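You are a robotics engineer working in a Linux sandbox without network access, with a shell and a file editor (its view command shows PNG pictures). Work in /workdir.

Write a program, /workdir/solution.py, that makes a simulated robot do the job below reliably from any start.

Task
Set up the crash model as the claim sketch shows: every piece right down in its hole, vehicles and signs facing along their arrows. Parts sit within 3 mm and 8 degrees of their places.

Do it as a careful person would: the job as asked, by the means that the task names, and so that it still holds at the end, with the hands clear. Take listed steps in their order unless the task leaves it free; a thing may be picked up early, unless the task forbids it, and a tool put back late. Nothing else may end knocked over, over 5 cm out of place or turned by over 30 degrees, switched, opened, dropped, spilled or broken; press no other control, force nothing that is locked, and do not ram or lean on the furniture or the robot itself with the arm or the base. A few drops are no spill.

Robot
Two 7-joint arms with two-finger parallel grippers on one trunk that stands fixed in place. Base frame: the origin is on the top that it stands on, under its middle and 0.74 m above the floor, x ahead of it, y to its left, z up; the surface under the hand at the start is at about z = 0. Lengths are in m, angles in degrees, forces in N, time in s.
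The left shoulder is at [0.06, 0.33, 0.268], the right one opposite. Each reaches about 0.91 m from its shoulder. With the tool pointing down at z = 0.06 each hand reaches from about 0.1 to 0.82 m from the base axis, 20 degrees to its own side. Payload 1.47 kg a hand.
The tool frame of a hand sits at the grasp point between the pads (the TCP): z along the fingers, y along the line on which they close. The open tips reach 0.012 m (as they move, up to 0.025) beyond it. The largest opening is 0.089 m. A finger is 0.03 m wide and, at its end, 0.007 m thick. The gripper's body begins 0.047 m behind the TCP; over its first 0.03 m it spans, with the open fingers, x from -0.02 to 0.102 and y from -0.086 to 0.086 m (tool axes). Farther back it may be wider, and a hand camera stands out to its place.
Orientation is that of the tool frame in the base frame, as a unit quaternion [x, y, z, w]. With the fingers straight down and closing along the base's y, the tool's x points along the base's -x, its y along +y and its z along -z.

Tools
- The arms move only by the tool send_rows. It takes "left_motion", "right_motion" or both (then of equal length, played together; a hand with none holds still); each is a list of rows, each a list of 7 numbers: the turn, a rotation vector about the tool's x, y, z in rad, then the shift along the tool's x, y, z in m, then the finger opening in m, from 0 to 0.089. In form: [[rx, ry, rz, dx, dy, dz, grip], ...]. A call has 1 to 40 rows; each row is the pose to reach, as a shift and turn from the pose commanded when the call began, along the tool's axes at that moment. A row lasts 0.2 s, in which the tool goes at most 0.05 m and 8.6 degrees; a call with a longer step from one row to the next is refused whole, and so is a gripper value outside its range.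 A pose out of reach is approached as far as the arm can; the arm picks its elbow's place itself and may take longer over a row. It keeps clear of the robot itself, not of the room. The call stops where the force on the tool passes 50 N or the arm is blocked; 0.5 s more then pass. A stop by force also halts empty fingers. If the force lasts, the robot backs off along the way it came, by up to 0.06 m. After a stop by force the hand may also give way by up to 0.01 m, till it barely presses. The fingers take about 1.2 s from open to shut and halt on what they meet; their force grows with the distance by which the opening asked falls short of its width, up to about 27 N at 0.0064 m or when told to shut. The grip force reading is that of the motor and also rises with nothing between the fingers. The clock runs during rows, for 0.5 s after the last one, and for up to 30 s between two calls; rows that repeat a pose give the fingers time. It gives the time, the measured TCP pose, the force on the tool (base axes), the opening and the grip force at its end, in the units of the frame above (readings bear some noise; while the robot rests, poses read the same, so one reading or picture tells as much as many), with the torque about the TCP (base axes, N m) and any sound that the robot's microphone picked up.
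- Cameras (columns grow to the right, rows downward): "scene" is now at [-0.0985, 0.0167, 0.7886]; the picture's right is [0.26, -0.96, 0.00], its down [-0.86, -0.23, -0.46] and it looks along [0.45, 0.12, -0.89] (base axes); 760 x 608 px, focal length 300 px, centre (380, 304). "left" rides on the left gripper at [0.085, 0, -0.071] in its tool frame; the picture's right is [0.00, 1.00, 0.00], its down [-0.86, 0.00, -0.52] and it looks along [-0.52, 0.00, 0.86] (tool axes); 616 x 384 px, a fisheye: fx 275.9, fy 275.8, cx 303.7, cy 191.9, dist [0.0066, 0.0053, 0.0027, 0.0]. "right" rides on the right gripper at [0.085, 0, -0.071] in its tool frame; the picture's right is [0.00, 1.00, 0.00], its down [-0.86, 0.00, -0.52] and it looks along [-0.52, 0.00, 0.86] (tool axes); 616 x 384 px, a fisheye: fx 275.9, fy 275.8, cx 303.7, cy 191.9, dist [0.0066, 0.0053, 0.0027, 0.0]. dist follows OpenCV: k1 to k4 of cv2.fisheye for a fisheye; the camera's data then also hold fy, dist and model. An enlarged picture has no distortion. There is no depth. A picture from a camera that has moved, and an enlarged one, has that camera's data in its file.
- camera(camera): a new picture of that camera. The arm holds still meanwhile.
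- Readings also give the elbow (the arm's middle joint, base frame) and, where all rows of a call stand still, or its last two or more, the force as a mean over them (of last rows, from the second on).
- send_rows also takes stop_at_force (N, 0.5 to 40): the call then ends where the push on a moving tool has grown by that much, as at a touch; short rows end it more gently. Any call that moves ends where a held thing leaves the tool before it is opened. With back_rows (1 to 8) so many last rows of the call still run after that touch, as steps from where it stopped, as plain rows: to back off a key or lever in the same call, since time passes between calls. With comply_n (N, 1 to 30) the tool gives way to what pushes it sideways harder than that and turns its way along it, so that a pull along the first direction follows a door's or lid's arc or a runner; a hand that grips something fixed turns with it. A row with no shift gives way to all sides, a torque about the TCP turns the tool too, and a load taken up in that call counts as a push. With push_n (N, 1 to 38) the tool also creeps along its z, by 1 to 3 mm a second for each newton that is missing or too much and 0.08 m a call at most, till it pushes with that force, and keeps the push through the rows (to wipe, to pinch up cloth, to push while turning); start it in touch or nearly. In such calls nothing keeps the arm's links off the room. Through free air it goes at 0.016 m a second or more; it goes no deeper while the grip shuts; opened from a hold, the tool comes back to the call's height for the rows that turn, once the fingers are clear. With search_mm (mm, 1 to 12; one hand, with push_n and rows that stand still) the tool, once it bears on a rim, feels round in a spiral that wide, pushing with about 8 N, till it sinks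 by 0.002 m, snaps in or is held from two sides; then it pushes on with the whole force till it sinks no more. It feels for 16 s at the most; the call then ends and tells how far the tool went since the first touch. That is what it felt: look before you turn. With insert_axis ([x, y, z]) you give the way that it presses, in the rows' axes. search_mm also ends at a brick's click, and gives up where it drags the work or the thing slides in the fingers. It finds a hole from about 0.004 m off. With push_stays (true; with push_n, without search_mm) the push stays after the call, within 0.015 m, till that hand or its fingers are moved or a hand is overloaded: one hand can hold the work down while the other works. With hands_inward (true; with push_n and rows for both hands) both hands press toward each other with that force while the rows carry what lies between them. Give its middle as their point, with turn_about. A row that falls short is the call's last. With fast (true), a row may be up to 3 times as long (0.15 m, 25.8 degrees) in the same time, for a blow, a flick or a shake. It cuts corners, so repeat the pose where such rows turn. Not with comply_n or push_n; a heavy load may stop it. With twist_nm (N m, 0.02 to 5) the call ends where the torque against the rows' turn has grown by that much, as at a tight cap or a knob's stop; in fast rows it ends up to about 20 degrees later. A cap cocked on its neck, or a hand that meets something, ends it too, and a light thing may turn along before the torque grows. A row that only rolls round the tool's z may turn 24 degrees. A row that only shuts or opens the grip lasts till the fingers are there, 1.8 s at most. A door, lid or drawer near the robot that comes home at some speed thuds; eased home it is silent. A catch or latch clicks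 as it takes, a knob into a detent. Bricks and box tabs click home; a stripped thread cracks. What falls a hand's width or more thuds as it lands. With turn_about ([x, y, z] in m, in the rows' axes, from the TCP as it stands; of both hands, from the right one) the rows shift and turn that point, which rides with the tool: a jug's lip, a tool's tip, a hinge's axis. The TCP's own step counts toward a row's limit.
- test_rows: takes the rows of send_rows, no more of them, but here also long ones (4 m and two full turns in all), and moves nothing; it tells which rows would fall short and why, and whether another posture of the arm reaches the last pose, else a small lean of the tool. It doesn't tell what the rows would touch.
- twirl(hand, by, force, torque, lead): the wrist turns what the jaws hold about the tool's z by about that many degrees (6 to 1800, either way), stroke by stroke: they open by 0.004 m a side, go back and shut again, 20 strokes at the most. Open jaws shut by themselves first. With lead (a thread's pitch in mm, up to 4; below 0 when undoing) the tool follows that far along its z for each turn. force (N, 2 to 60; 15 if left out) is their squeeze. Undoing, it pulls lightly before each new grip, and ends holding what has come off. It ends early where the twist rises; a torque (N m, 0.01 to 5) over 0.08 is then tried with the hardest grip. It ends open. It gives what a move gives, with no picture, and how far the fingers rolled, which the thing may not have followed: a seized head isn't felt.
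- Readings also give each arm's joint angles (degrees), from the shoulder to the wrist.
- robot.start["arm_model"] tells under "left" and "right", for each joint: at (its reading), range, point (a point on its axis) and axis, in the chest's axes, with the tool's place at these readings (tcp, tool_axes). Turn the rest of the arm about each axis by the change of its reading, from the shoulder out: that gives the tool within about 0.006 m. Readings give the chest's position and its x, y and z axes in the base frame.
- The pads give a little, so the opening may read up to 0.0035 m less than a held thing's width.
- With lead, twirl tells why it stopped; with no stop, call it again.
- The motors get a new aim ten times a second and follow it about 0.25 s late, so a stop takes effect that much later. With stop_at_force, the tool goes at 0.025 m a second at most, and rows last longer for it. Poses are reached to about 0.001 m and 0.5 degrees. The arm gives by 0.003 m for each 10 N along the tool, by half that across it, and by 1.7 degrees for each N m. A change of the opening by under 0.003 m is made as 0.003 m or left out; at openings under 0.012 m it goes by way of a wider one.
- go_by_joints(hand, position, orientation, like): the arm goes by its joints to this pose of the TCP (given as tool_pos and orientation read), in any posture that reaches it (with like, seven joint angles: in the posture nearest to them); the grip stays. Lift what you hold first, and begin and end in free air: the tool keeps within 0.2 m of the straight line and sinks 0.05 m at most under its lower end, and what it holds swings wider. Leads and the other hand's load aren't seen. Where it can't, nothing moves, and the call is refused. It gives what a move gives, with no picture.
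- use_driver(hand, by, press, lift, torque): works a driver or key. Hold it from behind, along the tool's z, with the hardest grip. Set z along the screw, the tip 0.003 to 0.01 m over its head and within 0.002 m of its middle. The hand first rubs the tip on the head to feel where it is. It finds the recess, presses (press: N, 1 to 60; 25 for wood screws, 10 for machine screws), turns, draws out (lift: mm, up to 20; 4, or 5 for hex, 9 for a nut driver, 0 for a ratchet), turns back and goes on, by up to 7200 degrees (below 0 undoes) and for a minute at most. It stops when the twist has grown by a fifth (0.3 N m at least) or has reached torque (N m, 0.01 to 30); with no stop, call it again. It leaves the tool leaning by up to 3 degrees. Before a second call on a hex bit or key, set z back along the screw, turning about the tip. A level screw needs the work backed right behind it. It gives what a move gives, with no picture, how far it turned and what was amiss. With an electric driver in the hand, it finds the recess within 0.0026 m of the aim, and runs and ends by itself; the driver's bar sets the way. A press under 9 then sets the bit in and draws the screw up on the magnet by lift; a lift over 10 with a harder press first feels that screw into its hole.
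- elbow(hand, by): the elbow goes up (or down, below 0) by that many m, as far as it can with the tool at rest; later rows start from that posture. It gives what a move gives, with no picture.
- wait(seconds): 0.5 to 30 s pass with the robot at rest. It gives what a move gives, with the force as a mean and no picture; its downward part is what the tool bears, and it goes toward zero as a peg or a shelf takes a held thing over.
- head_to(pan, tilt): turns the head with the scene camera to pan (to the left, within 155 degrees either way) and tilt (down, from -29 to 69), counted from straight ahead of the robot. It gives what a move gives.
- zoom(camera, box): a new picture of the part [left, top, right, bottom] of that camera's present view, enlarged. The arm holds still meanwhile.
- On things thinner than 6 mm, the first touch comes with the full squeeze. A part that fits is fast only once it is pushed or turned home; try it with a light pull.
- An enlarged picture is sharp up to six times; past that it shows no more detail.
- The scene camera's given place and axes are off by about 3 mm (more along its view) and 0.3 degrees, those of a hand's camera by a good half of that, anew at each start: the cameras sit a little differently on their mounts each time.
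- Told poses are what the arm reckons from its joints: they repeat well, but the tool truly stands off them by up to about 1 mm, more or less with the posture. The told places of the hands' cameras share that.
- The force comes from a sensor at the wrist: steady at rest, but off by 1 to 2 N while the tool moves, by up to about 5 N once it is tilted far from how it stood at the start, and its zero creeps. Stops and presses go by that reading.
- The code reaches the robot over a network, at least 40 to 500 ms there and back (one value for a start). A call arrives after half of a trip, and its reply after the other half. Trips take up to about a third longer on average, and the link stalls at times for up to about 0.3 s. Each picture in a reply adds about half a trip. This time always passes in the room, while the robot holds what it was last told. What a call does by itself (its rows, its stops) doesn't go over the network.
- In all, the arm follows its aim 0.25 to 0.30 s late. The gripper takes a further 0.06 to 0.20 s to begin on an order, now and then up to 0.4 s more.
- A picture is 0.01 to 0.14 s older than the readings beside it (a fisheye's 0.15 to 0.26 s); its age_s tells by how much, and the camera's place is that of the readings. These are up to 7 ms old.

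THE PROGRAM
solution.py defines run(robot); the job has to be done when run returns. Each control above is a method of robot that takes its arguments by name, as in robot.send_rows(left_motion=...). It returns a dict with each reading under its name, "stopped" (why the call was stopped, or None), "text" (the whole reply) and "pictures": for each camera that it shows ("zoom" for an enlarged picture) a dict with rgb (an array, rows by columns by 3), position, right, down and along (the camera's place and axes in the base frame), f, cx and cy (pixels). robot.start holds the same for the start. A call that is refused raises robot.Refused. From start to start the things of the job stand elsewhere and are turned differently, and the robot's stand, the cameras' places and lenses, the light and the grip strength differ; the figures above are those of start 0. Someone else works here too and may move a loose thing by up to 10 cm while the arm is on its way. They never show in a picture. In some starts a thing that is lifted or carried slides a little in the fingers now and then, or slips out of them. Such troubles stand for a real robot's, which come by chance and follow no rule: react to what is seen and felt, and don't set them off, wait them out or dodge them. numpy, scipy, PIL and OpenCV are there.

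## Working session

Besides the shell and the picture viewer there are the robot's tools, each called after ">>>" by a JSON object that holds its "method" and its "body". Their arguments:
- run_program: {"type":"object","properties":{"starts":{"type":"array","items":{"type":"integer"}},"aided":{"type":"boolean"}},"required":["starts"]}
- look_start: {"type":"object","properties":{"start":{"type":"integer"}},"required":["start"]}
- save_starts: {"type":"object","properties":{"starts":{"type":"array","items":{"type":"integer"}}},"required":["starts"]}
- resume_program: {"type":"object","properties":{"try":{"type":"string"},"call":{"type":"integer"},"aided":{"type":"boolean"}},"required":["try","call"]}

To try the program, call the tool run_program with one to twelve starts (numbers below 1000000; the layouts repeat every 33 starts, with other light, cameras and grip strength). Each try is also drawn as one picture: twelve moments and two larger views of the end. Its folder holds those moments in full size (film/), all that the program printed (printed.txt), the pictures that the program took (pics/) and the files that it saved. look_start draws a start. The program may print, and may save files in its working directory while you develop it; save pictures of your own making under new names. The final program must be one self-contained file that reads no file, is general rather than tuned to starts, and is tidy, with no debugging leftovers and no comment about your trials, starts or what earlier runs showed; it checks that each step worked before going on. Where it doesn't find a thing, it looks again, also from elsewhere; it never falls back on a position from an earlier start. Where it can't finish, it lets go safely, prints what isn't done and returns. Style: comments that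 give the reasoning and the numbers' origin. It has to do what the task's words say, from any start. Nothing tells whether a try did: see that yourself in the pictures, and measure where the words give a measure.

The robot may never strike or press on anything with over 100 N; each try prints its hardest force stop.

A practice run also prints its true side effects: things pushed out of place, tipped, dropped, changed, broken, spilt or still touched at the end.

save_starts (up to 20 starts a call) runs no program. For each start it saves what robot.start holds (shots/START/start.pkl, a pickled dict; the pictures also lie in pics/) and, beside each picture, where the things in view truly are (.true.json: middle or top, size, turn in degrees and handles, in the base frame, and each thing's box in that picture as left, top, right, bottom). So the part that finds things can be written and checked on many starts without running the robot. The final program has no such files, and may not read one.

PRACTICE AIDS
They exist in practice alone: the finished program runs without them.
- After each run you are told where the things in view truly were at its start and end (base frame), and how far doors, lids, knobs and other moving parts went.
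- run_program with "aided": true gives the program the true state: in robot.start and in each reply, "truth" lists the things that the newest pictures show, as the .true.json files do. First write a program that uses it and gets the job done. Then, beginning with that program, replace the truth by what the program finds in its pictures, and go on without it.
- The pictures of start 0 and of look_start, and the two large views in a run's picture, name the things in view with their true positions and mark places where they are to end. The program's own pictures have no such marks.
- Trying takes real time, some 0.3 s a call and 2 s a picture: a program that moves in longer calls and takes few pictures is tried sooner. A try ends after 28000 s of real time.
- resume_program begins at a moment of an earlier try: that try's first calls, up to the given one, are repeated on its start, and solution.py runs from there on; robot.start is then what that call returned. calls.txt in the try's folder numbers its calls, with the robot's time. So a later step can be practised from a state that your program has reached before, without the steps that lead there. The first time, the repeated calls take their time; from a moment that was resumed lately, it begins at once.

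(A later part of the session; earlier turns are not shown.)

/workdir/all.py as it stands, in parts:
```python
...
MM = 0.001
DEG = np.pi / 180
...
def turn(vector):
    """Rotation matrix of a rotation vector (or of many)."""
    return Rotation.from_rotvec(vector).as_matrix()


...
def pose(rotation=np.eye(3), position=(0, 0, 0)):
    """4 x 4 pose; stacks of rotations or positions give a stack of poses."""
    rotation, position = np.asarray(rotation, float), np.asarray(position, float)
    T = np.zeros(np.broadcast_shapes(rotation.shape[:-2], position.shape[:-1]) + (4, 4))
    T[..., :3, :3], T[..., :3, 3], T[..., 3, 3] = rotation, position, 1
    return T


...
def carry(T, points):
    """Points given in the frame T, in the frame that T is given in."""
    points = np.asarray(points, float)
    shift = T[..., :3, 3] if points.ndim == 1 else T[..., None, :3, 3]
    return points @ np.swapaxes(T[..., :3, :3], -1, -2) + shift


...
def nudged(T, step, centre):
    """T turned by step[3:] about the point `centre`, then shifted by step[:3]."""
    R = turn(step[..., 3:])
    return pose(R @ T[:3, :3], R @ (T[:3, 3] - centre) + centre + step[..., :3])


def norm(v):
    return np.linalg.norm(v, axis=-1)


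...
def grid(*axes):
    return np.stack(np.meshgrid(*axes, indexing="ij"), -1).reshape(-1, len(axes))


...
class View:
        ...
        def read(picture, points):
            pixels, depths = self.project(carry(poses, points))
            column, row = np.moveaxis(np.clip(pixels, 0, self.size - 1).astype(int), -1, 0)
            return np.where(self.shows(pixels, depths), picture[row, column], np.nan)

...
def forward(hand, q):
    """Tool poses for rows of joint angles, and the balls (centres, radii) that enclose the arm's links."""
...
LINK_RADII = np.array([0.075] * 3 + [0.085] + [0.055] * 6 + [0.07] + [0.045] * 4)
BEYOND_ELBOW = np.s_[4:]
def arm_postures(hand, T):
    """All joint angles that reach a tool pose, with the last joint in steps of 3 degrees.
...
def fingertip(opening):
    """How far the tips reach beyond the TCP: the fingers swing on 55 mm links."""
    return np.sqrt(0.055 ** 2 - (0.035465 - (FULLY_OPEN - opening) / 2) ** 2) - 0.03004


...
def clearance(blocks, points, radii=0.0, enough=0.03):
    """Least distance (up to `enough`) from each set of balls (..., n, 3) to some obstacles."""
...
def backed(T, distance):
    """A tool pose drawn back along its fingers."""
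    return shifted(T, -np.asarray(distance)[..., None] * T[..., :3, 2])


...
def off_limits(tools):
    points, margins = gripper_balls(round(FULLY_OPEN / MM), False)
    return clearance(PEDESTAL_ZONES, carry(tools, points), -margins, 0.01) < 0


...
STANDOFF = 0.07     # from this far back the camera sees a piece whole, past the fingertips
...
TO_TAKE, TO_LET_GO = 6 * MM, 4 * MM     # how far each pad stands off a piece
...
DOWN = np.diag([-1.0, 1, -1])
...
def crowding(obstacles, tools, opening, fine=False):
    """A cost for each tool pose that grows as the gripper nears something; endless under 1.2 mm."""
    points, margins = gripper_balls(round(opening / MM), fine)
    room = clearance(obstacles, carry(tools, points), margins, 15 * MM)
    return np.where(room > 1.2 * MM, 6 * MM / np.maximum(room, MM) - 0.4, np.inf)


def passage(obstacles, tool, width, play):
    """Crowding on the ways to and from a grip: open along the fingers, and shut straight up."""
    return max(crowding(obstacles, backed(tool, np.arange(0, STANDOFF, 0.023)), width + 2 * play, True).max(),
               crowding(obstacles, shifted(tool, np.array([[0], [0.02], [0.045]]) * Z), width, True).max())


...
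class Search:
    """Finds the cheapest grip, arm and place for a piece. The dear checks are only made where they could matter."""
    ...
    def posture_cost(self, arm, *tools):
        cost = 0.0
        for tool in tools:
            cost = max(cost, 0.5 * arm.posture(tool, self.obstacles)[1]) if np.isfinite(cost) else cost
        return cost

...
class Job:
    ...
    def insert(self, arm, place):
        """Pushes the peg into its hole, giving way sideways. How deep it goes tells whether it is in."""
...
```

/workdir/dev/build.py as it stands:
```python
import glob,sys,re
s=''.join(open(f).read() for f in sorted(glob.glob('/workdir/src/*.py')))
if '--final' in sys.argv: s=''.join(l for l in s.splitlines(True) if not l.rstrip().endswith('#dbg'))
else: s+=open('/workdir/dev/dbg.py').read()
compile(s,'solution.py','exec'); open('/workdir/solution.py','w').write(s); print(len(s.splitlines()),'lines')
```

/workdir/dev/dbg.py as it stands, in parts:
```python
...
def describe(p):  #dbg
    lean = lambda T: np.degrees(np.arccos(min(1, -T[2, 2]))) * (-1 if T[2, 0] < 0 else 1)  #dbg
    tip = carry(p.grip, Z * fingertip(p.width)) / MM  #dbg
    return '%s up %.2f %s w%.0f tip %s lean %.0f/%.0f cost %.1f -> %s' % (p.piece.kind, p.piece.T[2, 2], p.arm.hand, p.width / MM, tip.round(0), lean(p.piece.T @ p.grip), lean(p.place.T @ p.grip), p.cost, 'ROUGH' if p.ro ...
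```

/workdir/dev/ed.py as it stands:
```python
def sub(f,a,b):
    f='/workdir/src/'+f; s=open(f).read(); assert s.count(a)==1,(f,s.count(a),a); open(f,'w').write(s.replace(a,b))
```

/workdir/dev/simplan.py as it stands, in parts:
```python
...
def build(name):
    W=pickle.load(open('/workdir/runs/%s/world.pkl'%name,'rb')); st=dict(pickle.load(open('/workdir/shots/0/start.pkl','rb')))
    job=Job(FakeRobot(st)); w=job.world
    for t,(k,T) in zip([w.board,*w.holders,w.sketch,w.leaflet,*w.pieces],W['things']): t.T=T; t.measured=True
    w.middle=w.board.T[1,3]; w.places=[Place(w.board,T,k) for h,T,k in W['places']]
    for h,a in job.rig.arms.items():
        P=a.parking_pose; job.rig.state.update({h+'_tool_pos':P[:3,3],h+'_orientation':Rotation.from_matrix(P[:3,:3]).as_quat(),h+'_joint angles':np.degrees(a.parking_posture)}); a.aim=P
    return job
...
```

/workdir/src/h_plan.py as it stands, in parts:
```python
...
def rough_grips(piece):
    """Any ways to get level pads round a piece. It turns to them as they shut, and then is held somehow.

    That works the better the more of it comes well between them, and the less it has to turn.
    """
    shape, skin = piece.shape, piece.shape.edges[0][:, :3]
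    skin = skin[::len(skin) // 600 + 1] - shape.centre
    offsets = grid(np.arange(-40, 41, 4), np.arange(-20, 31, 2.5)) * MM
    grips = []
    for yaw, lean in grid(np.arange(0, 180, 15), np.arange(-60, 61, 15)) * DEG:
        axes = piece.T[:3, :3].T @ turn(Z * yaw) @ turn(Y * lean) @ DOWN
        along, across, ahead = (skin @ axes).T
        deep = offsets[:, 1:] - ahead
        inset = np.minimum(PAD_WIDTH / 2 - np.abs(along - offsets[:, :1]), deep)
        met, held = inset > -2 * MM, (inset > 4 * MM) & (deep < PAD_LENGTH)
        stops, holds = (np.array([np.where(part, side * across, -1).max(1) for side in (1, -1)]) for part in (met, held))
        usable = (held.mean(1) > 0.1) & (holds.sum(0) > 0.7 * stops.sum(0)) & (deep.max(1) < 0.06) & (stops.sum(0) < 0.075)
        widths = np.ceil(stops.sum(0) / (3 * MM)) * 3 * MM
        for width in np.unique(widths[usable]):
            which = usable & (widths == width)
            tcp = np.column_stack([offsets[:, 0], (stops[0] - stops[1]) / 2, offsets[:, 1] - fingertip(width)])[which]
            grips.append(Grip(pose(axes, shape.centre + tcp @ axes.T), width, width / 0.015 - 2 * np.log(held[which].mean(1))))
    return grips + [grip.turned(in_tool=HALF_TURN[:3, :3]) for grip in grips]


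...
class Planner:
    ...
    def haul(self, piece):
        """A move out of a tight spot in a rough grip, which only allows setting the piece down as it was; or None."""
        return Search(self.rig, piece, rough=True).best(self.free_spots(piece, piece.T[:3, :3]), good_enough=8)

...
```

View /workdir/runs/019_start25/pics/000_scene.png

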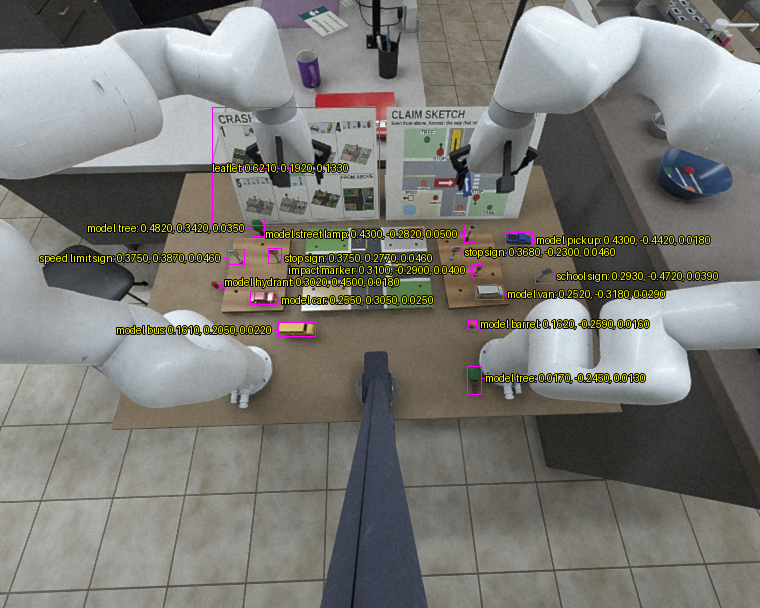

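```bash
cd /workdir && python - <<'E'
import json
j=json.load(open('shots/25/pics/000_scene.true.json'))
for t in j['things']: print(t['name'],t['centre'],t['size'],t['yaw'],t['tilt'])
E
cat src/f_world.py
```

```text
model pickup [0.43, -0.442, 0.018] [0.074, 0.028, 0.036] -97.0 0
model car [0.255, 0.305, 0.025] [0.068, 0.028, 0.032] -90.0 0
model bus [0.161, 0.205, 0.022] [0.088, 0.028, 0.043] -97.0 16
model van [0.252, -0.318, 0.029] [0.072, 0.028, 0.039] -87.0 0
model barrel [0.181, 0.457, 0.016] [0.018, 0.018, 0.032] -148.0 0
model barrel [0.162, -0.259, 0.016] [0.018, 0.018, 0.032] -101.0 0
model hydrant [0.302, 0.45, 0.018] [0.016, 0.016, 0.035] 35.0 0
impact marker [0.31, -0.29, 0.04] [0.014, 0.014, 0.062] -87.0 0
stop sign [0.368, -0.23, 0.046] [0.027, 0.014, 0.074] -87.0 0
stop sign [0.375, 0.277, 0.046] [0.027, 0.014, 0.074] -90.0 0
speed limit sign [0.375, 0.387, 0.046] [0.022, 0.014, 0.074] -90.0 0
school sign [0.293, -0.472, 0.039] [0.034, 0.014, 0.078] 82.0 0
model street lamp [0.43, -0.282, 0.05] [0.014, 0.014, 0.081] -87.0 0
model tree [0.017, -0.245, 0.013] [0.032, 0.032, 0.069] 94.0 75
model tree [0.482, 0.342, 0.035] [0.032, 0.032, 0.069] 98.0 0
leaflet [0.621, 0.192, 0.133] [0.42, 0.193, 0.265] -89.0 0


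# ---------------------------------------------------------------- what stands where

# The pieces, step by step as the leaflet lists them.
STEPS = [("car", "pickup"), ("van", "bus"), ("marker", "hydrant", "barrel", "barrel"),
         ("stop sign", "stop sign", "speed sign", "school sign"), ("tree", "tree", "lamp")]
KIT = [kind for step in STEPS for kind in step]


class Thing:
    """A shape with its pose, which is None while the thing is lost."""

    def __init__(self, kind, shape, T=None):
        self.kind, self.shape, self.T = kind, shape, T
        self.measured = False       # by a hand camera, from close by, leaving no doubt of kind and heading
        self.place = None           # the Place that it has been checked to sit in
        self.moves, self.failures = 0, 0

    @property
    def centre(self):
        return carry(self.T, self.shape.centre)

    def lose(self):
        self.T, self.measured, self.place = None, False, None


class Place:
    """A piece's pose in a hole of a slab or, with no slab, on level ground. `kind` is what the sketch wants there."""

    def __init__(self, slab, local, kind=None):
        self.slab, self.local, self.kind = slab, local, kind
        self.drawn = self       # the sketch's own place, of which this may be another heading

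    @property
    def T(self):
        return self.slab.T @ self.local if self.slab else self.local

    def headings(self, any_way):
        places = [Place(self.slab, self.local @ quarter, self.kind) for quarter in QUARTER_TURNS[:4 if any_way else 1]]
        for place in places:
            place.drawn = self
        return places


def holes_of(slab):
    return HOLE_POSES if slab.kind == "board" else pose(position=HOLDER_HOLES * MM)


class Block:
    """An obstacle: a box with its upright edges rounded by `disc`, grown all round by `ball`."""

    def __init__(self, T, half, disc=0.0, ball=0.0):
        self.T, self.half, self.disc, self.ball = T, np.array(half, float), disc, ball
        extent = np.abs(T[:3, :3]) @ self.half + ball
        self.bounds = np.concatenate([T[:3, 3] - extent, -T[:3, 3] - extent])

    def distance(self, points):
        """From points, given as three rows."""
        local = np.float32(self.T[:3, :3].T) @ points - np.float32(self.T[:3, 3] @ self.T[:3, :3])[:, None]
        x, y, z = np.abs(local) - np.float32(self.half - (self.disc, self.disc, 0))[:, None]
        side = np.sqrt(np.maximum(x, 0) ** 2 + np.maximum(y, 0) ** 2) + np.minimum(np.maximum(x, y), 0) - np.float32(self.disc)
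        outside = np.sqrt(np.maximum(side, 0) ** 2 + np.maximum(z, 0) ** 2)
        return outside + np.minimum(np.maximum(side, z), 0) - np.float32(self.ball)


def rod(a, b, radius):
    a, b = np.asarray(a, float), np.asarray(b, float)
    return Block(pose(frame_along(unit(b - a)), (a + b) / 2), (0, 0, norm(b - a) / 2), ball=radius)


@lru_cache(None)
def blocks_of(shape):
    """A thing's first three solids and its largest ones, each as a box or a cylinder."""
    if shape in (SKETCH, LEAFLET):
        return [Block(SHEET @ pose(position=(0, 0.148, -0.05)), (0.21, 0.15, 0.05))]
    blocks = []
    for k, solid in enumerate(shape.solids):
        low, high = solid.corners.min(0), solid.corners.max(0)
        half = (high - low) / 2
        if half.min() > MM and (k < 3 or (len(shape.solids) < 8 and solid.hull.volume > 2e-7)):
            radius = norm((solid.corners - (low + high) / 2)[:, :2]).max()
            is_disc = radius < 1.05 * half[:2].min()
            blocks.append(Block(pose(position=(low + high) / 2), half, half[:2].min() * is_disc))
    return blocks


def clearance(blocks, points, radii=0.0, enough=0.03):
    """Least distance (up to `enough`) from each set of balls (..., n, 3) to some obstacles."""
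    least = np.full(points.shape[:-2], enough)
    if not points.size or not blocks:
        return least
    sets = np.ascontiguousarray(points.reshape(-1, *points.shape[-2:]).T, np.float32)
    radii = np.broadcast_to(radii, points.shape[-2])[:, None]
    reach = np.vstack([sets.max(2), -sets.min(2)]) + radii.T + enough
    near = (np.array([block.bounds for block in blocks])[:, :, None] < reach).all(1)        # only these can matter
    for k in np.flatnonzero(near.any(1)):
        distance = blocks[k].distance(sets[:, near[k]].reshape(3, -1)).reshape(-1, sets.shape[2])
        least = np.minimum(least, (distance - radii[near[k]]).min(0).reshape(least.shape))
    return least


TRUNK_BLOCKS = [Block(pose(position=(0, 0, 0.006)), (0.056, 0.056, 0.006), 0.056),
                Block(pose(position=(0.015, 0, 0.045)), (0.05, 0.032, 0.045)), rod((0, 0, 0.06), (-0.14, 0, 0.68), 0.04)]
for _hand in SIDES:
    TRUNK_BLOCKS += [Block(pose(position=shoulder(_hand) * (1, 1, 0) + Z * z), (r, r, h), r)
                     for r, z, h in ((0.064, 0.006, 0.006), (0.05, 0.09, 0.09), (0.08, 0.25, 0.08))]
    TRUNK_BLOCKS.append(Block(pose(position=(-0.005, shoulder(_hand)[1], 0.04)), (0.03, 0.03, 0.04)))        # its plugs


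class World:
    def __init__(self):
        self.board = Thing("board", BOARD)
        self.holders = [Thing("holder", HOLDER), Thing("holder", HOLDER)]
        self.sketch, self.leaflet = Thing("sketch", SKETCH), Thing("leaflet", LEAFLET)
        self.pieces = [Thing(kind, SHAPES[kind]) for kind in KIT]
        self.places = []
        self.middle = 0.0       # y of the desk's middle

    def known(self, but=()):
        things = [self.board, *self.holders, self.sketch, self.leaflet, *self.pieces]
        return [thing for thing in things if thing.T is not None and thing not in but]

    def slabs(self):
        return [slab for slab in (self.board, *self.holders) if slab.T is not None]

    def ground(self, but=None):
        return Ground([(slab.shape, slab.T) for slab in self.slabs() if slab is not but])

    def slab_under(self, point):
        return next((slab for slab in self.slabs() if Ground([(slab.shape, slab.T)]).height(point[None])[0] > 0), None)

    def free_places(self, kind):
        taken = [piece.place for piece in self.pieces]
        return [place for place in self.places if place.kind == kind and place not in taken]

    def on_desk(self, points):
        """Which points are over the part of the desk that lies before the stands."""
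        inside = (points[:, 0] > -0.05) & (points[:, 0] < 0.64) & (np.abs(points[:, 1] - self.middle) < 0.62)
        inside &= clearance(TRUNK_BLOCKS, points[:, None]) > 4 * MM
        for stand in (self.sketch, self.leaflet):
            if stand.T is not None:
                local = carry(inverse(stand.T), points)
                inside &= (np.abs(local[:, 0]) > 0.225) | (local[:, 1] < 0.55 * local[:, 2])
        return inside

    def obstacles(self, but=()):
        """The things on the desk, the desk, the counter to its right, and what stands behind it."""
        edge = self.middle - 0.6
        room = [((0, 0, -1), (2, 2, 1)), ((1.8, 0, 0), (1, 2, 1)), ((0, edge - 1, 0), (2, 1, 0.17)),
                ((0, edge - 1.08, 0), (2, 1, 0.36))]
        return [Block(pose(position=middle), half) for middle, half in room] + self.blocks(self.known(but))

    def blocks(self, things, but=None):
        """Things as obstacles; a piece not yet seen from close by is given 3 mm more."""
        return [Block(thing.T @ part.T, part.half, part.disc, 3 * MM * (thing in self.pieces and not thing.measured))
                for thing in things if thing.T is not None and thing is not but for part in blocks_of(thing.shape)]

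    def shift(self, slab, T):
        """Gives a slab a new pose; what stands on it goes along."""
        for piece in self.pieces:
            if piece.T is not None and self.slab_under(piece.centre) is slab:
                piece.T = T @ inverse(slab.T) @ piece.T
        slab.T = T


def flat_pose(thing, x, y, yaw):
    height = {"board": BOARD_TOP, "holder": HOLDER_TOP}.get(thing.kind, 0.0)
    return pose(about(Z, yaw), np.stack(np.broadcast_arrays(x, y, height), -1))


def fit_flat(view, thing, T, reaches, doubt=0.02):
    """Fits the board, a holder or a stand, which all stand level, to its edges."""
    level = flat_pose(thing, *T[:2, 3], yaw_of(T))
    prior = stiffness([doubt, doubt, doubt / 10], [0.3 * DEG, 0.3 * DEG, doubt / 0.25])
    return fit_edges(thing.shape, T, view, prior, reaches, level)


def find_flat(view, thing, ground):
    """Searches the free desk for the board, a holder or a stand; gives a pose and its edge share."""
    shape = LEAFLET_AND_DESK if thing.kind == "leaflet" else thing.shape
    if thing.kind in ("board", "holder"):
        xs, yaws = np.arange(0.1, 0.55, 0.025), np.arange(0, 360, 10)
    else:        # a stand faces the robot from the back of the desk
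        xs, yaws = np.arange(0.36, 0.7, 0.02), np.arange(-120, -59, 6)
    poses = flat_pose(thing, *grid(xs, np.arange(-0.7, 0.71, 0.025), yaws * DEG).T)
    pixels, _ = view.project(poses[:, :3, 3])
    in_view = (np.abs(pixels / view.size - 0.5) < 0.7).all(1)
    poses = poses[in_view & (ground.height(poses[:, :3, 3], -0.06 * (thing.kind == "holder")) == 0)]
    if not len(poses):
        return None, 0.0
    px = MM * view.f / np.median(norm(poses[:, :3, 3] - view.origin))

    def score(poses, mm):
        if thing.kind == "holder":
            return view.holder_score(poses, 3 * mm * MM)
        return view.colour_score(shape, poses, round(mm * px))

    scores, fits = score(poses, 6), []
    for _ in range(6):
        T = poses[np.argmax(scores)]
        scores[(norm(poses[:, :3, 3] - T[:3, 3]) < 0.04) & (angle_between(poses, T) < 20 * DEG)] = -np.inf
        T, _ = climb(partial(score, mm=2), shape, T, [0.012, 0.012, 0], [0, 0, 4 * DEG], rounds=4)
        T, share = fit_flat(view, thing, T, [int(np.clip(mm * px, 3, 24)) for mm in (14, 8, 4, 2)])
        fits.append((share ** 2 * score(T[None], 2)[0], T, share))
    return max(fits, key=lambda fit: fit[0])[1:]


def colour_cast(view, board_pose):
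    """Gains that even out a camera's colour cast and brightness, from the board's greys; None if too few show."""
    points = grid(np.arange(-175, 176, 5.0), np.arange(-130, 131, 5.0), (0,)) * MM
    paint = BOARD.colours[BOARD.cast(points + Z * 0.01, -Z)[1]]
    seen, shows = view.sample(carry(board_pose, points))
    usable = shows & np.isin(paint, [COLOUR_INDEX[name] for name in ("road", "paving", "white")]) & (seen.max(1) < 235)
    if usable.sum() < 100:
        return None
    ratios = np.log(np.array(list(COLOURS.values()))[paint[usable]] / (seen[usable] + 1))
    brightness = np.percentile(ratios.mean(1), 65)        # glare brightens a part of the board
    return np.exp(np.median(ratios - ratios.mean(1, keepdims=True), 0) + np.clip(brightness, -0.25, 0.25))


def read_sketch(view, T, board):
    """The places that the sketch shows, or None if any symbol or arrow is in doubt.

    Each symbol is tried on each hole in each heading. Its merit is by how much it matches the
    picture better than the bare map does; the kit is then matched to the holes as a whole.
    """
    palette, plain = np.array(list(COLOURS.values()), float), Shape(printed(street_map(*MAP_COLOURS)))

    def bare(points):
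        return palette[np.minimum(plain.colours[plain.cast(points + Z * 0.01, -Z)[1]], UNKNOWN - 1)]

    everywhere = grid(np.arange(-175, 176, 5.0), np.arange(-130, 131, 5.0), (0,)) * MM
    seen, shows = view.sample(carry(T @ MAP, everywhere))
    if shows.mean() < 0.9:
        return None
    gain = np.median(bare(everywhere)[shows] / (seen[shows] + 1), 0)
    merits, matches = {}, {}
    for kind in set(KIT):
        points, colours = symbol(kind)
        on_map = carry(HOLE_POSES[:, None] @ QUARTER_TURNS, points).reshape(-1, 3)
        seen = gain * np.vstack([view.sample(carry(T @ MAP, part))[0] for part in np.array_split(on_map, 10)])
        drawn = np.minimum(norm(seen.reshape(len(HOLES), 4, -1, 3) - palette[colours]), 90)
        blank = np.minimum(norm(seen - bare(on_map)), 90).reshape(drawn.shape)
        merits[kind], matches[kind] = (blank - drawn).sum(2), (drawn < 60).mean(2)
    places = []
    for k, hole in zip(*linear_sum_assignment([merits[kind].max(1) for kind in KIT], maximize=True)):
        kind = KIT[k]
        order = np.argsort(-merits[kind][hole])
        lead = merits[kind][hole, order[0]] - merits[kind][hole, order[1]]
        log("read", kind, HOLES[hole], order[0], "match %.2f lead %.0f" % (matches[kind][hole, order[0]], lead))  #dbg
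        if matches[kind][hole, order[0]] < 0.5 or (not is_round(kind) and lead < 1500):        # an arrow's head gives 5000
            return None
        places.append(Place(board, HOLE_POSES[hole] @ QUARTER_TURNS[order[0]], kind))
    return places


def printed_side(view, T):
    """1 if a sign's lettering is where this pose has it, -1 if it is on the other side, 0 if that doesn't show."""
    towards = unit(carry(inverse(T), view.origin) - Z * 52 * MM)[0]
    face = grid((2.6 * np.sign(towards),), np.arange(-7, 7.1, 0.5), np.arange(48, 56.1, 0.5)) * MM
    colours, shows = view.sample(carry(T, face))
    if abs(towards) < 0.25 or shows.mean() < 0.9:
        return 0
    brightness, plane = np.log(colours[:, 1] + 12), np.column_stack([face[:, 1:], np.ones(len(face))])
    rough = np.std(brightness - plane @ np.linalg.lstsq(plane, brightness, rcond=None)[0])
    view.rough = rough  #dbg
    return int(np.sign(towards)) * (int(rough > 0.06) - int(rough < 0.035))        # grain alone gives about 0.015


class Sighting:
    """A pose in which a kind of piece may show in a view, fitted to the edges there."""

    def __init__(self, view, kind, ground, T):
        self.view, self.kind = view, kind
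        self.T, self.share = settle(view, kind, ground, T)
        self.plain = kind not in SIGNS        # whether the view leaves no doubt which way it faces
        if kind in SIGNS:
            front = printed_side(view, self.T)
            self.plain = front != 0
            if front < 0:
                self.T, self.share = settle(view, kind, ground, self.T @ HALF_TURN)
        self.centre = carry(self.T, SHAPES[kind].centre)
        self.gap = ground.gap_below(SHAPES[kind])(self.T)[0]
        self.weigh()

    def weigh(self):
        """Trust runs from 0 to 1: the edges must fit, the colours agree, and the piece rest on something.

        Of two rivals for the same pixels, the one that explains more of them has the higher merit.
        """
        evidence, area = evidence_for(self.view, self.kind, self.T)
        colours = np.clip(0.2 + 0.7 * evidence + 3 * max(self.share - 0.7, 0), 0, 1)        # glare spoils colours, not edges
        self.trust = self.share * colours / (1 + (self.gap / (9 * MM)) ** 4)
        self.merit = self.trust ** 2 * max(evidence + 0.5, 0.1) * area


def drawn_to_colours(view, kind, T, shift=4 * MM, spin=6 * DEG):
    """A pose moved to where the piece's colours are; they reach farther than its edges do."""
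    px = view.f / norm(T[:3, 3] - view.origin)
    for scale in (1, 0.4):
        score = partial(view.colour_score, SHAPES[kind], blur=round(0.35 * shift * scale * px))
        T = climb(score, SHAPES[kind], T, scale * shift * np.array([1, 1, 0.2]), scale * spin)[0]
    return T


def polished(sighting, ground):
    """Tries again from near a sighting that fits only in part, as when windows are matched one too far along."""
    view, kind = sighting.view, sighting.kind
    for _ in range(3):
        if not 0.25 < sighting.share < 0.8:
            break
        steps = [step * MM * X for step in (-10, -4, 4, 10) * (kind in VEHICLES)] + [0 * X]
        starts = [drawn_to_colours(view, kind, sighting.T)] + [sighting.T @ pose(position=step) for step in steps]
        best = max((Sighting(view, kind, ground, T) for T in starts), key=lambda other: other.merit)
        if best.merit < 1.05 * sighting.merit:
            break
        sighting = best
    return sighting


def with_rivals(sighting, ground):
    """A sighting and, for a vehicle or a sign seen edge on, the half-turned poses that have much the same outline."""
    kind, rivals = sighting.kind, []
    if not sighting.plain:
        rivals.append(Sighting(sighting.view, kind, ground, sighting.T @ HALF_TURN))
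    if kind in VEHICLES and sighting.trust > 0.25:
        for axis in sighting.T[:3, :3].T:
            T = nudged(sighting.T, np.concatenate([0 * axis, np.pi * axis]), sighting.centre)
            rivals.append(Sighting(sighting.view, kind, ground, shifted(T, -Z * ground.gap_below(SHAPES[kind])(T)[0])))
        rivals.append(polished(max(rivals, key=lambda rival: rival.merit), ground))
    return [polished(sighting, ground) if sighting.trust > 0.25 else sighting, *rivals]


def sightings(view, kind, ground, allowed, any_way=False, count=4):
    found = []
    for pixel in peaks(view, kind, allowed, count):
        options = guesses(view, kind, ground, pixel, any_way, 5 if any_way else 4)
        fitted = [Sighting(view, kind, ground, T) for T, score in options
                  if score > 0.5 * options[0][1] and evidence_for(view, kind, T)[0] > 0.25]
        if fitted:
            found += with_rivals(max(fitted, key=lambda sighting: sighting.merit), ground) + fitted
    return [sighting for sighting in found if allowed(sighting.centre[None])[0]]


def evidence_for(view, kind, T):
    """The mean colour evidence over the area within a piece's outline (what is hidden gives none), and that area."""
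    shape = SHAPES[kind]
    centre = carry(T, shape.centre)
    area = shape.aspect(int(np.argmax(DIRECTIONS @ (T[:3, :3].T @ (view.origin - centre)))))[2]
    return view.colour_score(shape, T[None])[0] / (area * (view.f / view.project(centre)[1]) ** 2), area
```

```bash
cd /workdir && cat > dev/t46.py <<'E'
exec(open('/workdir/dev/simplan.py').read().split('if __name__')[0])
job=build('w_25'); w=job.world
p=min(w.pieces,key=lambda p:norm(p.centre-(0.017,-0.245,0.015)))
print(carry(p.T,p.shape.corners).min(0),carry(p.T,p.shape.corners).max(0))
s=Search(job.rig,p,rough=True); obs=s.obstacles
L,R=job.rig.arms['left'],job.rig.arms['right']
for tip in ((0.017,-0.243,0.004),(0.01,-0.236,0.006)):
  print('tips at',tip,' rows: closing yaw; cols lean -60..60 ; o=off limits c=crowded p=passage L/R/B arms .=no posture')
  for yaw in range(0,360,10):
    row=''
    for lean in range(-60,61,10):
        ax=turn(Z*(yaw-90)*DEG)@turn(Y*lean*DEG)@DOWN
        T=pose(ax,np.array(tip)+Z*0.015*abs(np.sin(lean*DEG))-ax[:,2]*fingertip(0.04))
        if off_limits(T): ch='o'
        elif not np.isfinite(crowding(obs,T[None],0.052))[0]: ch='c'
        elif not np.isfinite(passage(obs,T,0.04,TO_TAKE)): ch='p'
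        else:
            l,r=(np.isfinite(s.posture_cost(a,T,backed(T,STANDOFF))) for a in (L,R))
            ch='B' if l and r else 'L' if l else 'R' if r else '.'
        row+=ch+' '
    print('%4d'%yaw,row)
E
python dev/t46.py; sed -n 1,169p src/b_shapes.py | grep -n -A12 '"tree"' | head -40
```

```text
[-0.016 -0.261  0.   ] [ 0.05  -0.229  0.036]
tips at (0.017, -0.243, 0.004)  rows: closing yaw; cols lean -60..60 ; o=off limits c=crowded p=passage L/R/B arms .=no posture
   0 c c p . p o o o o o o o o 
  10 c c p . p o o o o o o o o 
  20 c c . . p o o o o o o o o 
  30 c c . . p o o o o o o o o 
  40 c c . . p o o o o o o o o 
  50 c c . . p o o o o o o o o 
  60 c c o o o o o o o o o o o 
  70 o o o o o o o o o o o o o 
  80 o o o o o o o o o o o o o 
  90 o o o o o o o o o o o o o 
 100 o o o o o o o o o o o o o 
 110 o o o o o o o o o o o o o 
 120 o o o o o o o o o o o o o 
 130 o o o o o o o o o o o o o 
 140 o o o o o o o o o o o o o 
 150 o o o o o o o o o o o o o 
 160 o o o o o o o o o o o o . 
 170 o o o o o o o o o o o . p 
 180 o o o o o o o o o o p p p 
 190 o o o o o o o o o o p p p 
 200 o o o o o o o o o o p p p 
 210 o o o o o o o o o o p . . 
 220 o o o o o o o o o o p . . 
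 230 o o o o o o o o o o o . . 
 240 o o o o o o o o o o o . . 
 250 o o o o o o o o o o o o o 
 260 o o o o o o o o o o o o o 
 270 o o o o o o o o o o o o o 
 280 o o o o o o o o o o o o o 
 290 o o o o o o o o o o o o o 
 300 o o o o o o o o o o o o o 
 310 o o o o o o o o o o o o o 
 320 o o o o o o o o o o o o o 
 330 o o o o o o o o o o o o o 
 340 c o o o o o o o o o o o o 
 350 c c B o o o o o o o o o o 
tips at (0.01, -0.236, 0.006)  rows: closing yaw; cols lean -60..60 ; o=off limits c=crowded p=passage L/R/B arms .=no posture
   0 c c p . p o o o o o o o o 
  10 c c p . p o o o o o o o o 
  20 c c . . . o o o o o o o o 
  30 c c . . . o o o o o o o o 
  40 c c . . . o o o o o o o o 
  50 c c . . p o o o o o o o o 
  60 c c . . p o o o o o o o o 
  70 c c o o o o o o o o o o o 
  80 o o o o o o o o o o o o o 
  90 o o o o o o o o o o o o o 
 100 o o o o o o o o o o o o o 
 110 o o o o o o o o o o o o o 
 120 o o o o o o o o o o o o o 
 130 o o o o o o o o o o o o o 
 140 o o o o o o o o o o o o o 
 150 o o o o o o o o o o o o o 
 160 o o o o o o o o o o p R p 
 170 o o o o o o o o o o p . p 
 180 o o o o o o o o o o p p p 
 190 o o o o o o o o o o p p p 
 200 o o o o o o o o o o p p p 
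 210 o o o o o o o o o o p . . 
 220 o o o o o o o o o o p . . 
 230 o o o o o o o o o o p . . 
 240 o o o o o o o o o o p . . 
 250 o o o o o o o o o o o . . 
 260 o o o o o o o o o o o o o 
 270 o o o o o o o o o o o o o 
 280 o o o o o o o o o o o o o 
 290 o o o o o o o o o o o o o 
 300 o o o o o o o o o o o o o 
 310 o o o o o o o o o o o o o 
 320 o o o o o o o o o o o o o 
 330 o o o o o o o o o o o o o 
 340 c c B o o o o o o o o o o 
 350 c c p L p o o o o o o o o 
89:    "tree": post("brown", 23, ("green", lathe((6.2, 21.6), (13.4, 26), (15.3, 31), (16.1, 38), (15.3, 45), (12.8, 51),
90-                                              (8.2, 56), (3.6, 59.3)))),
91-    "lamp": post("black", 54.2, ("cream", lathe((6.65, 54.2), (6.65, 64.3))),
92-                 ("black", lathe((6.8, 64.3), (6.8, 66.1), (1.2, 72)))),
93-}
94-
95-# The board's and the sketch's map share axes: x to the right and y up on the sketch. Rows: x, y, turn.
96-HOLES = [(-110, 105, 0), (-150, 70, 0), (-66, 70, 0), (-22, 88, 0), (22, 88, 0), (110, 105, 0), (72, 70, 0),
97-         (150, 70, 0), (12, 32, 0), (-110, 22, 0), (125, 22, 0), (-110, -22, 0), (-40, -22, 0), (33, -30, 15),
98-         (125, -22, 0), (-150, -70, 0), (-66, -70, 0), (-110, -105, 0), (22, -105, 0), (72, -70, 0),
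99-         (150, -70, 0), (125, -105, 0)]
100-HOLE_POSES = np.array([pose(turn(Z * a * DEG), (x * MM, y * MM, 0)) for x, y, a in HOLES])
101-BOARD_TOP, HOLDER_TOP = 20 * MM, 18 * MM
--
156:        "marker": ("pink", disc), "hydrant": ("red", disc), "barrel": ("orange", disc), "tree": ("green", disc),
157-        "lamp": ("black", disc), "stop sign": ("red", lathe((11.4, 0), sides=8)[:, :2]),
158-        "speed sign": ("white", grid((-8, 8), (-8, 8))), "school sign": ("yellow", [(11, 0), (0, 11), (-11, 0), (0, -11)]),
159-    }[kind]
160-    if outline is None:
161-        end = SHAPES[kind].corners[:, 0].max() / MM
162-        ink = "white" if colour in ("red", "blue") else "black"
163-        layers = [(colour, grid((-end, end), (-13.5, 13.5))), *((ink, part) for part in arrow(-20.3, 25.7, 12.3, 17))]
164-    else:
165-        layers = [*(("black", part) for part in arrow(0, 27, 9, 12) if "sign" in kind), (colour, outline)]
166-    flat = Shape([(shade, prism(part, (0, 1 + k))[:, [0, 2, 1]]) for k, (shade, part) in enumerate(layers)])
167-    points = grid(np.arange(-45, 46.0), np.arange(-14, 15.0), (0,)) * MM
168-    which = flat.cast(points + Z, -Z)[1]
```

```bash
cd /workdir && cat > dev/t47.py <<'E'
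exec(open('/workdir/dev/simplan.py').read().split('if __name__')[0])
job=build('w_25'); w=job.world
p=min(w.pieces,key=lambda p:norm(p.centre-(0.017,-0.245,0.015)))
s=Search(job.rig,p,rough=True); obs=s.obstacles
L,R=job.rig.arms['left'],job.rig.arms['right']
tip=(0.018,-0.243,0.006)
for yaw,lean in ((30,-30),(40,-30),(50,-30),(50,-40),(60,-30),(60,-40),(210,50),(220,50),(230,50),(240,50)):
    ax=turn(Z*(yaw-90)*DEG)@turn(Y*lean*DEG)@DOWN
    T=pose(ax,np.array(tip)+Z*0.015*abs(np.sin(lean*DEG))-ax[:,2]*fingertip(0.04))
    print(yaw,lean,'off',off_limits(T),'x',ax[:,0].round(2),'z',ax[:,2].round(2))
    for a in (L,R):
        q=arm_postures(a.hand,T); n0=len(q)
        if not n0: print('   ',a.hand,'none'); continue
        links=forward(a.hand,q)[1][:,BEYOND_ELBOW]
        r=np.array([clearance(b,links,LINK_RADII[BEYOND_ELBOW],0.06) for b in (obs,a.keep_out[:1],a.keep_out[1:2],a.keep_out[2:])]).T
        comf=(np.abs(q[:, 2]) < 75 * DEG) & (q[:, 3] < 170 * DEG) & (np.abs(q[:, 4]) < 115 * DEG)
        for nm,m in (('all',np.ones(len(q),bool)),('comf',comf)):
            if m.any():
                k=np.flatnonzero(m)[np.argmax(r[m][:,:3].min(1))]; print('   ',a.hand,nm,m.sum(),np.degrees(q[k]).round(),(r[k]*1000).round())
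E
python dev/t47.py
```

```text
30 -30 off False x [-0.43  0.75 -0.5 ] z [ 0.25 -0.43 -0.87]
    left all 155 [ 47.  44.  57. 119. -94.  47. -75.] [ 13.  60.  11. -20.]
    left comf 41 [ 47.  44.  57. 119. -94.  47. -75.] [ 13.  60.  11. -20.]
    right all 150 [-127.  104.  -88.  166.   68.  119.  -63.] [ 31.  41.  60. -83.]
40 -30 off False x [-0.56  0.66 -0.5 ] z [ 0.32 -0.38 -0.87]
    left all 144 [  42.   59.   70.  117. -100.   68.  -69.] [ 10.  60.  10. -41.]
    left comf 41 [  42.   59.   70.  117. -100.   68.  -69.] [ 10.  60.  10. -41.]
    right all 150 [-120.  111.  -86.  166.   69.  123.  -69.] [ 42.  41.  60. -67.]
50 -30 off False x [-0.66  0.56 -0.5 ] z [ 0.38 -0.32 -0.87]
    left all 123 [  40.   91.   90.  114. -119.  102.  -69.] [  9.  60.   7. -60.]
    left comf 35 [ 67.  37.  39. 113. -76.  49. -63.] [ 13.  60.   7. -60.]
    right all 140 [ 106.   21.   29.  150.  163.  -44. -168.] [  39.   42.   60. -135.]
50 -40 off False x [-0.59  0.49 -0.64] z [ 0.49 -0.41 -0.77]
    left all 133 [ 147.   70.  -63.   82. -151.  -39.   57.] [  25.   60.   27. -181.]
    left comf 34 [ 76.  75.  63.  88.  72. -86. 126.] [  -4.   60.   34. -114.]
    right all 161 [-122.   88.  -84.  160.   59.  104.  -66.] [ 60.  60.  60. -92.]
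    right comf 10 [-164.  -19.  -71.  166.  -26.   65.   12.] [ 46.  24.  60. -92.]
60 -30 off True x [-0.75  0.43 -0.5 ] z [ 0.43 -0.25 -0.87]
    left all 110 [  46.  109.  101.  111. -133.  120.  -69.] [ 16.  60.   3. -74.]
    left comf 31 [ 85.  68.  48.  72.  99. -75. 120.] [  4.  60.   3. -74.]
    right all 131 [ 110.   21.   31.  151.  159.  -44. -168.] [  58.   38.   60. -113.]
60 -40 off True x [-0.66  0.38 -0.64] z [ 0.56 -0.32 -0.77]
    left all 113 [ 141.   75.  -61.   69. -157.  -50.   72.] [  33.   60.   30. -173.]
    left comf 29 [ 169.   73.  -68.  113.   44.   34. -123.] [  17.   60.   30. -180.]
    right all 161 [-115.   82.  -84.  162.   57.   97.  -66.] [ 60.  60.  60. -96.]
    right comf 12 [-158.  -21.  -72.  166.  -30.   67.   12.] [ 47.  21.  60. -96.]
210 50 off False x [ 0.32 -0.56  0.77] z [ 0.38 -0.66 -0.64]
    left all 289 [ 158.   58.  -62.  109. -143.   -8. -150.] [  -8.   60.   58. -163.]
    left comf 78 [166.  66. -54. 116. 114.  -2. -33.] [  -8.   60.   60. -171.]
    right all 150 [-142.  110.  -81.  148.   60.  128.  108.] [  -8.   60.   60. -131.]
    right comf 9 [-160.   27.  -74.  156.   23.   72.  156.] [ -8.  60.  60. -83.]
220 50 off False x [ 0.41 -0.49  0.77] z [ 0.49 -0.59 -0.64]
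    left all 185 [ 161.   75.  -73.  100. -131.  -25. -144.] [  30.   60.   57. -181.]
    left comf 42 [140.  53. -25. 103. 112. -31. -42.] [  22.   60.   60. -168.]
    right all 148 [-134.  111.  -80.  149.   60.  127.  105.] [  30.   60.   60. -129.]
    right comf 9 [-153.   26.  -74.  157.   20.   70.  156.] [  30.   60.   60. -100.]
230 50 off False x [ 0.49 -0.41  0.77] z [ 0.59 -0.49 -0.64]
    left all 139 [ 158.   86.  -80.   87. -132.  -41. -129.] [  60.   60.   60. -195.]
    left comf 28 [ 83.  73.  54.  90.  69. -88. -45.] [ -21.   60.   60. -141.]
    right all 148 [-129.   94.  -79.  152.   56.  111.  111.] [  60.   60.   60. -119.]
    right comf 8 [-146.   24.  -75.  158.   16.   68.  156.] [  60.   60.   60. -119.]
240 50 off False x [ 0.56 -0.32  0.77] z [ 0.66 -0.38 -0.64]
    left all 113 [ 151.   98.  -93.   73. -123.  -59. -120.] [  60.   60.   57. -200.]
    left comf 26 [ -30. -107.   74.   74. -108.  -68. -126.] [  60.   60.   54. -188.]
    right all 149 [ 168.   44.  -33.  135. -169.  -57.  -27.] [  60.   60.   60. -172.]
    right comf 5 [-141.   19.  -75.  160.    9.   66.  159.] [  60.   54.   60. -115.]
```

```bash
cd /workdir && python - <<'E'
import sys; sys.path.insert(0,'dev')
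from ed import sub
sub('src/h_plan.py',"grid(np.arange(0, 180, 15), np.arange(-60, 61, 15)) * DEG:","grid(np.arange(0, 180, 10), np.arange(-60, 61, 10)) * DEG:")
E
cat dev/ed.py; time python dev/t45.py | cut -c1-330 | head -30; nproc; free -m
```

```text
def sub(f,a,b):
    f='/workdir/src/'+f; s=open(f).read(); assert s.count(a)==1,(f,s.count(a),a); open(f,'w').write(s.replace(a,b))
tree [[ 0.34  0.    0.94 -0.01]
 [ 0.    1.    0.   -0.24]
 [-0.94  0.    0.34  0.01]
 [ 0.    0.    0.    1.  ]]
28 [(array([ 0.3 , -0.02,  0.03]), array([0. , 0.9, 0.3])), (array([ 0.31, -0.02,  0.03]), array([-0.5,  0.8,  0.3])), (array([ 0.32, -0.01,  0.03]), array([-0.8,  0.5,  0.3])), (array([0.32, 0.  , 0.03]), array([-0.9,  0. ,  0.3])), (array([0.32, 0.02, 0.03]), array([-0.8, -0.5,  0.3])), (array([0.31, 0.02, 0.03]), array([-0.5,
258 0.039 [-0.18 -0.68 -0.71] [2.1 inf] [(np.float64(8.3), np.float64(inf)), (np.float64(9.2), np.float64(inf)), (np.float64(7.4), np.float64(inf)), (np.float64(7.1), np.float64(inf)), (np.float64(7.0), np.float64(inf)), (np.float64(7.4), np.float64(inf))]
259 0.054 [-0.18 -0.68 -0.71] [2.6 inf] [(np.float64(9.0), np.float64(inf))]
783 0.039 [-0.18 -0.68 -0.71] [2.5 2.1] [(np.float64(7.7), np.float64(inf)), (np.float64(8.5), np.float64(inf)), (np.float64(7.2), np.float64(inf)), (np.float64(6.8), np.float64(inf)), (np.float64(6.7), np.float64(inf)), (np.float64(7.2), np.float64(inf))]
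[[ 0.183  0.966 -0.183  0.036]
 [ 0.683 -0.259 -0.683 -0.227]
 [-0.707 -0.    -0.707  0.037]
 [ 0.     0.     0.     1.   ]]
back 5.0 0 77 [ 0.  0. -1.]
back 21.3 0 77 [ 0.  0. -1.]
back 13.9 67 77 [0.015 0.    0.045]
back -1.8 67 77 [0.015 0.    0.045]
up 5.0 0 77 [ 0.  0. -1.]
up 21.3 74 77 [ 0.06 -0.33  0.09]
up 21.3 74 77 [ 0.06 -0.33  0.09]
barrel [ 162. -259.   16.] 1.0
tree [  17. -245.   15.] 0.34
2
               total        used        free      shared  buff/cache   available
Mem:            3984         413        3460          13         351        3571
Swap:              0           0           0Traceback (most recent call last):
  File "<stdin>", line 3, in <module>
  File "/workdir/dev/ed.py", line 2, in sub
    f='/workdir/src/'+f; s=open(f).read(); assert s.count(a)==1,(f,s.count(a),a); open(f,'w').write(s.replace(a,b))
                           ~~~~^^^
FileNotFoundError: [Errno 2] No such file or directory: '/workdir/src/src/h_plan.py'

real	0m2.447s
user	0m2.558s
sys	0m0.088s
```

```bash
cd /workdir && python - <<'E'
import sys; sys.path.insert(0,'dev')
from ed import sub
sub('h_plan.py',"grid(np.arange(0, 180, 15), np.arange(-60, 61, 15)) * DEG:","grid(np.arange(0, 180, 10), np.arange(-60, 61, 10)) * DEG:")
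E
cat > dev/t45.py <<'E'
exec(open('/workdir/dev/simplan.py').read().split('if __name__')[0])
job=build('w_25'); w=job.world
p=min(w.pieces,key=lambda p:norm(p.centre-(0.017,-0.245,0.015)))
T0=p.T.copy()
for dx,dy,dyaw in ((0,0,0),(0,-2,0),(0,2,0),(3,0,4),(-3,0,-4),(0,0,8),(0,0,-8)):
    p.T=nudged(T0,np.array([dx*MM,dy*MM,0,0,0,dyaw*DEG]),carry(T0,p.shape.centre))
    t=time.time(); pl=job.planner.haul(p); print(dx,dy,dyaw,describe(pl) if pl else None,'%.1f s'%(time.time()-t))
    if pl: print((p.T@pl.grip).round(3))
E
python dev/t45.py
```

```text
0 0 0 tree up 0.34 left w39 tip [ 3. -1. 39.] lean -40/-40 cost 10.1 -> ROUGH 4.1 s
[[ 0.133  0.985 -0.112  0.033]
 [ 0.754 -0.174 -0.633 -0.231]
 [-0.643 -0.    -0.766  0.035]
 [ 0.     0.     0.     1.   ]]
0 -2 0 tree up 0.34 left w39 tip [ 1.  1. 40.] lean -40/-40 cost 10.1 -> ROUGH 3.6 s
[[ 0.133  0.985 -0.112  0.034]
 [ 0.754 -0.174 -0.633 -0.231]
 [-0.643 -0.    -0.766  0.037]
 [ 0.     0.     0.     1.   ]]
0 2 0 tree up 0.34 left w39 tip [-1. -2. 40.] lean -40/-40 cost 9.9 -> ROUGH 3.9 s
[[ 0.133  0.985 -0.112  0.033]
 [ 0.754 -0.174 -0.633 -0.23 ]
 [-0.643 -0.    -0.766  0.04 ]
 [ 0.     0.     0.     1.   ]]
3 0 4 tree up 0.34 left w39 tip [ 3. -2. 38.] lean -40/-40 cost 10.0 -> ROUGH 3.9 s
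[[ 0.133  0.985 -0.112  0.036]
 [ 0.754 -0.174 -0.633 -0.231]
 [-0.643 -0.    -0.766  0.035]
 [ 0.     0.     0.     1.   ]]
-3 0 -4 tree up 0.34 left w39 tip [ 1.  2. 40.] lean -40/-40 cost 10.3 -> ROUGH 4.0 s
[[ 0.133  0.985 -0.112  0.031]
 [ 0.754 -0.174 -0.633 -0.229]
 [-0.643 -0.    -0.766  0.037]
 [ 0.     0.     0.     1.   ]]
0 0 8 tree up 0.34 left w39 tip [ 1. -1. 39.] lean -40/-40 cost 10.1 -> ROUGH 4.0 s
[[ 0.133  0.985 -0.112  0.033]
 [ 0.754 -0.174 -0.633 -0.229]
 [-0.643 -0.    -0.766  0.037]
 [ 0.     0.     0.     1.   ]]
0 0 -8 tree up 0.34 left w39 tip [-3.  1. 41.] lean -40/-40 cost 10.3 -> ROUGH 3.6 s
[[ 0.133  0.985 -0.112  0.034]
 [ 0.754 -0.174 -0.633 -0.231]
 [-0.643 -0.    -0.766  0.042]
 [ 0.     0.     0.     1.   ]]
```

```bash
cd /workdir && python dev/build.py && export OMP_NUM_THREADS=1 OPENBLAS_NUM_THREADS=1 && (timeout 560 python dev/mock.py w_25 > /tmp/m1.txt 2>&1 & timeout 560 python dev/mock.py 012_start22 0.1 3 > /tmp/m2.txt 2>&1; wait); tail -25 /tmp/m1.txt | cut -c1-200; echo ======; tail -12 /tmp/m2.txt | cut -c1-200; cat dev/sum.sh
```

```text
2612 lines
The model is set up.
truly placed 15 robot s 551 real s 170
peak MB 498.9
======
The model is set up.
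truly placed 15 robot s 545 real s 169
peak MB 586.352
#!/bin/bash
# sum.sh run... : one line per move
for r in "$@"; do echo "== $r"; grep -h "MOVE\|in hand\|sits?\|pushed\|SETBACK\|no way\|no plan\|REVIEW\|END\|unwound\|stopped\|FAULT\|searched" /workdir/runs/$r/log.txt | sed 's/^\[[0-9]*\] *//' | awk '/^MOVE/{s=$0; sub(/tip \[[^]]*\] /,"",s); sub(/^MOVE /,"",s); printf "\n%s:",s; next} /in hand/{printf " %s",$4; next} /pushed/{printf " L%s",$3; next} /sits/{ if ($0 !~ /scene/) {for(i=1;i<=NF;i++) if($i=="share") printf " C%s",$(i+1)}; next} /^no plan/{if ($0!=last) printf " [%s]",$0; last=$0; next} {printf " [%s]",substr($0,1,70)}'; echo; done
```

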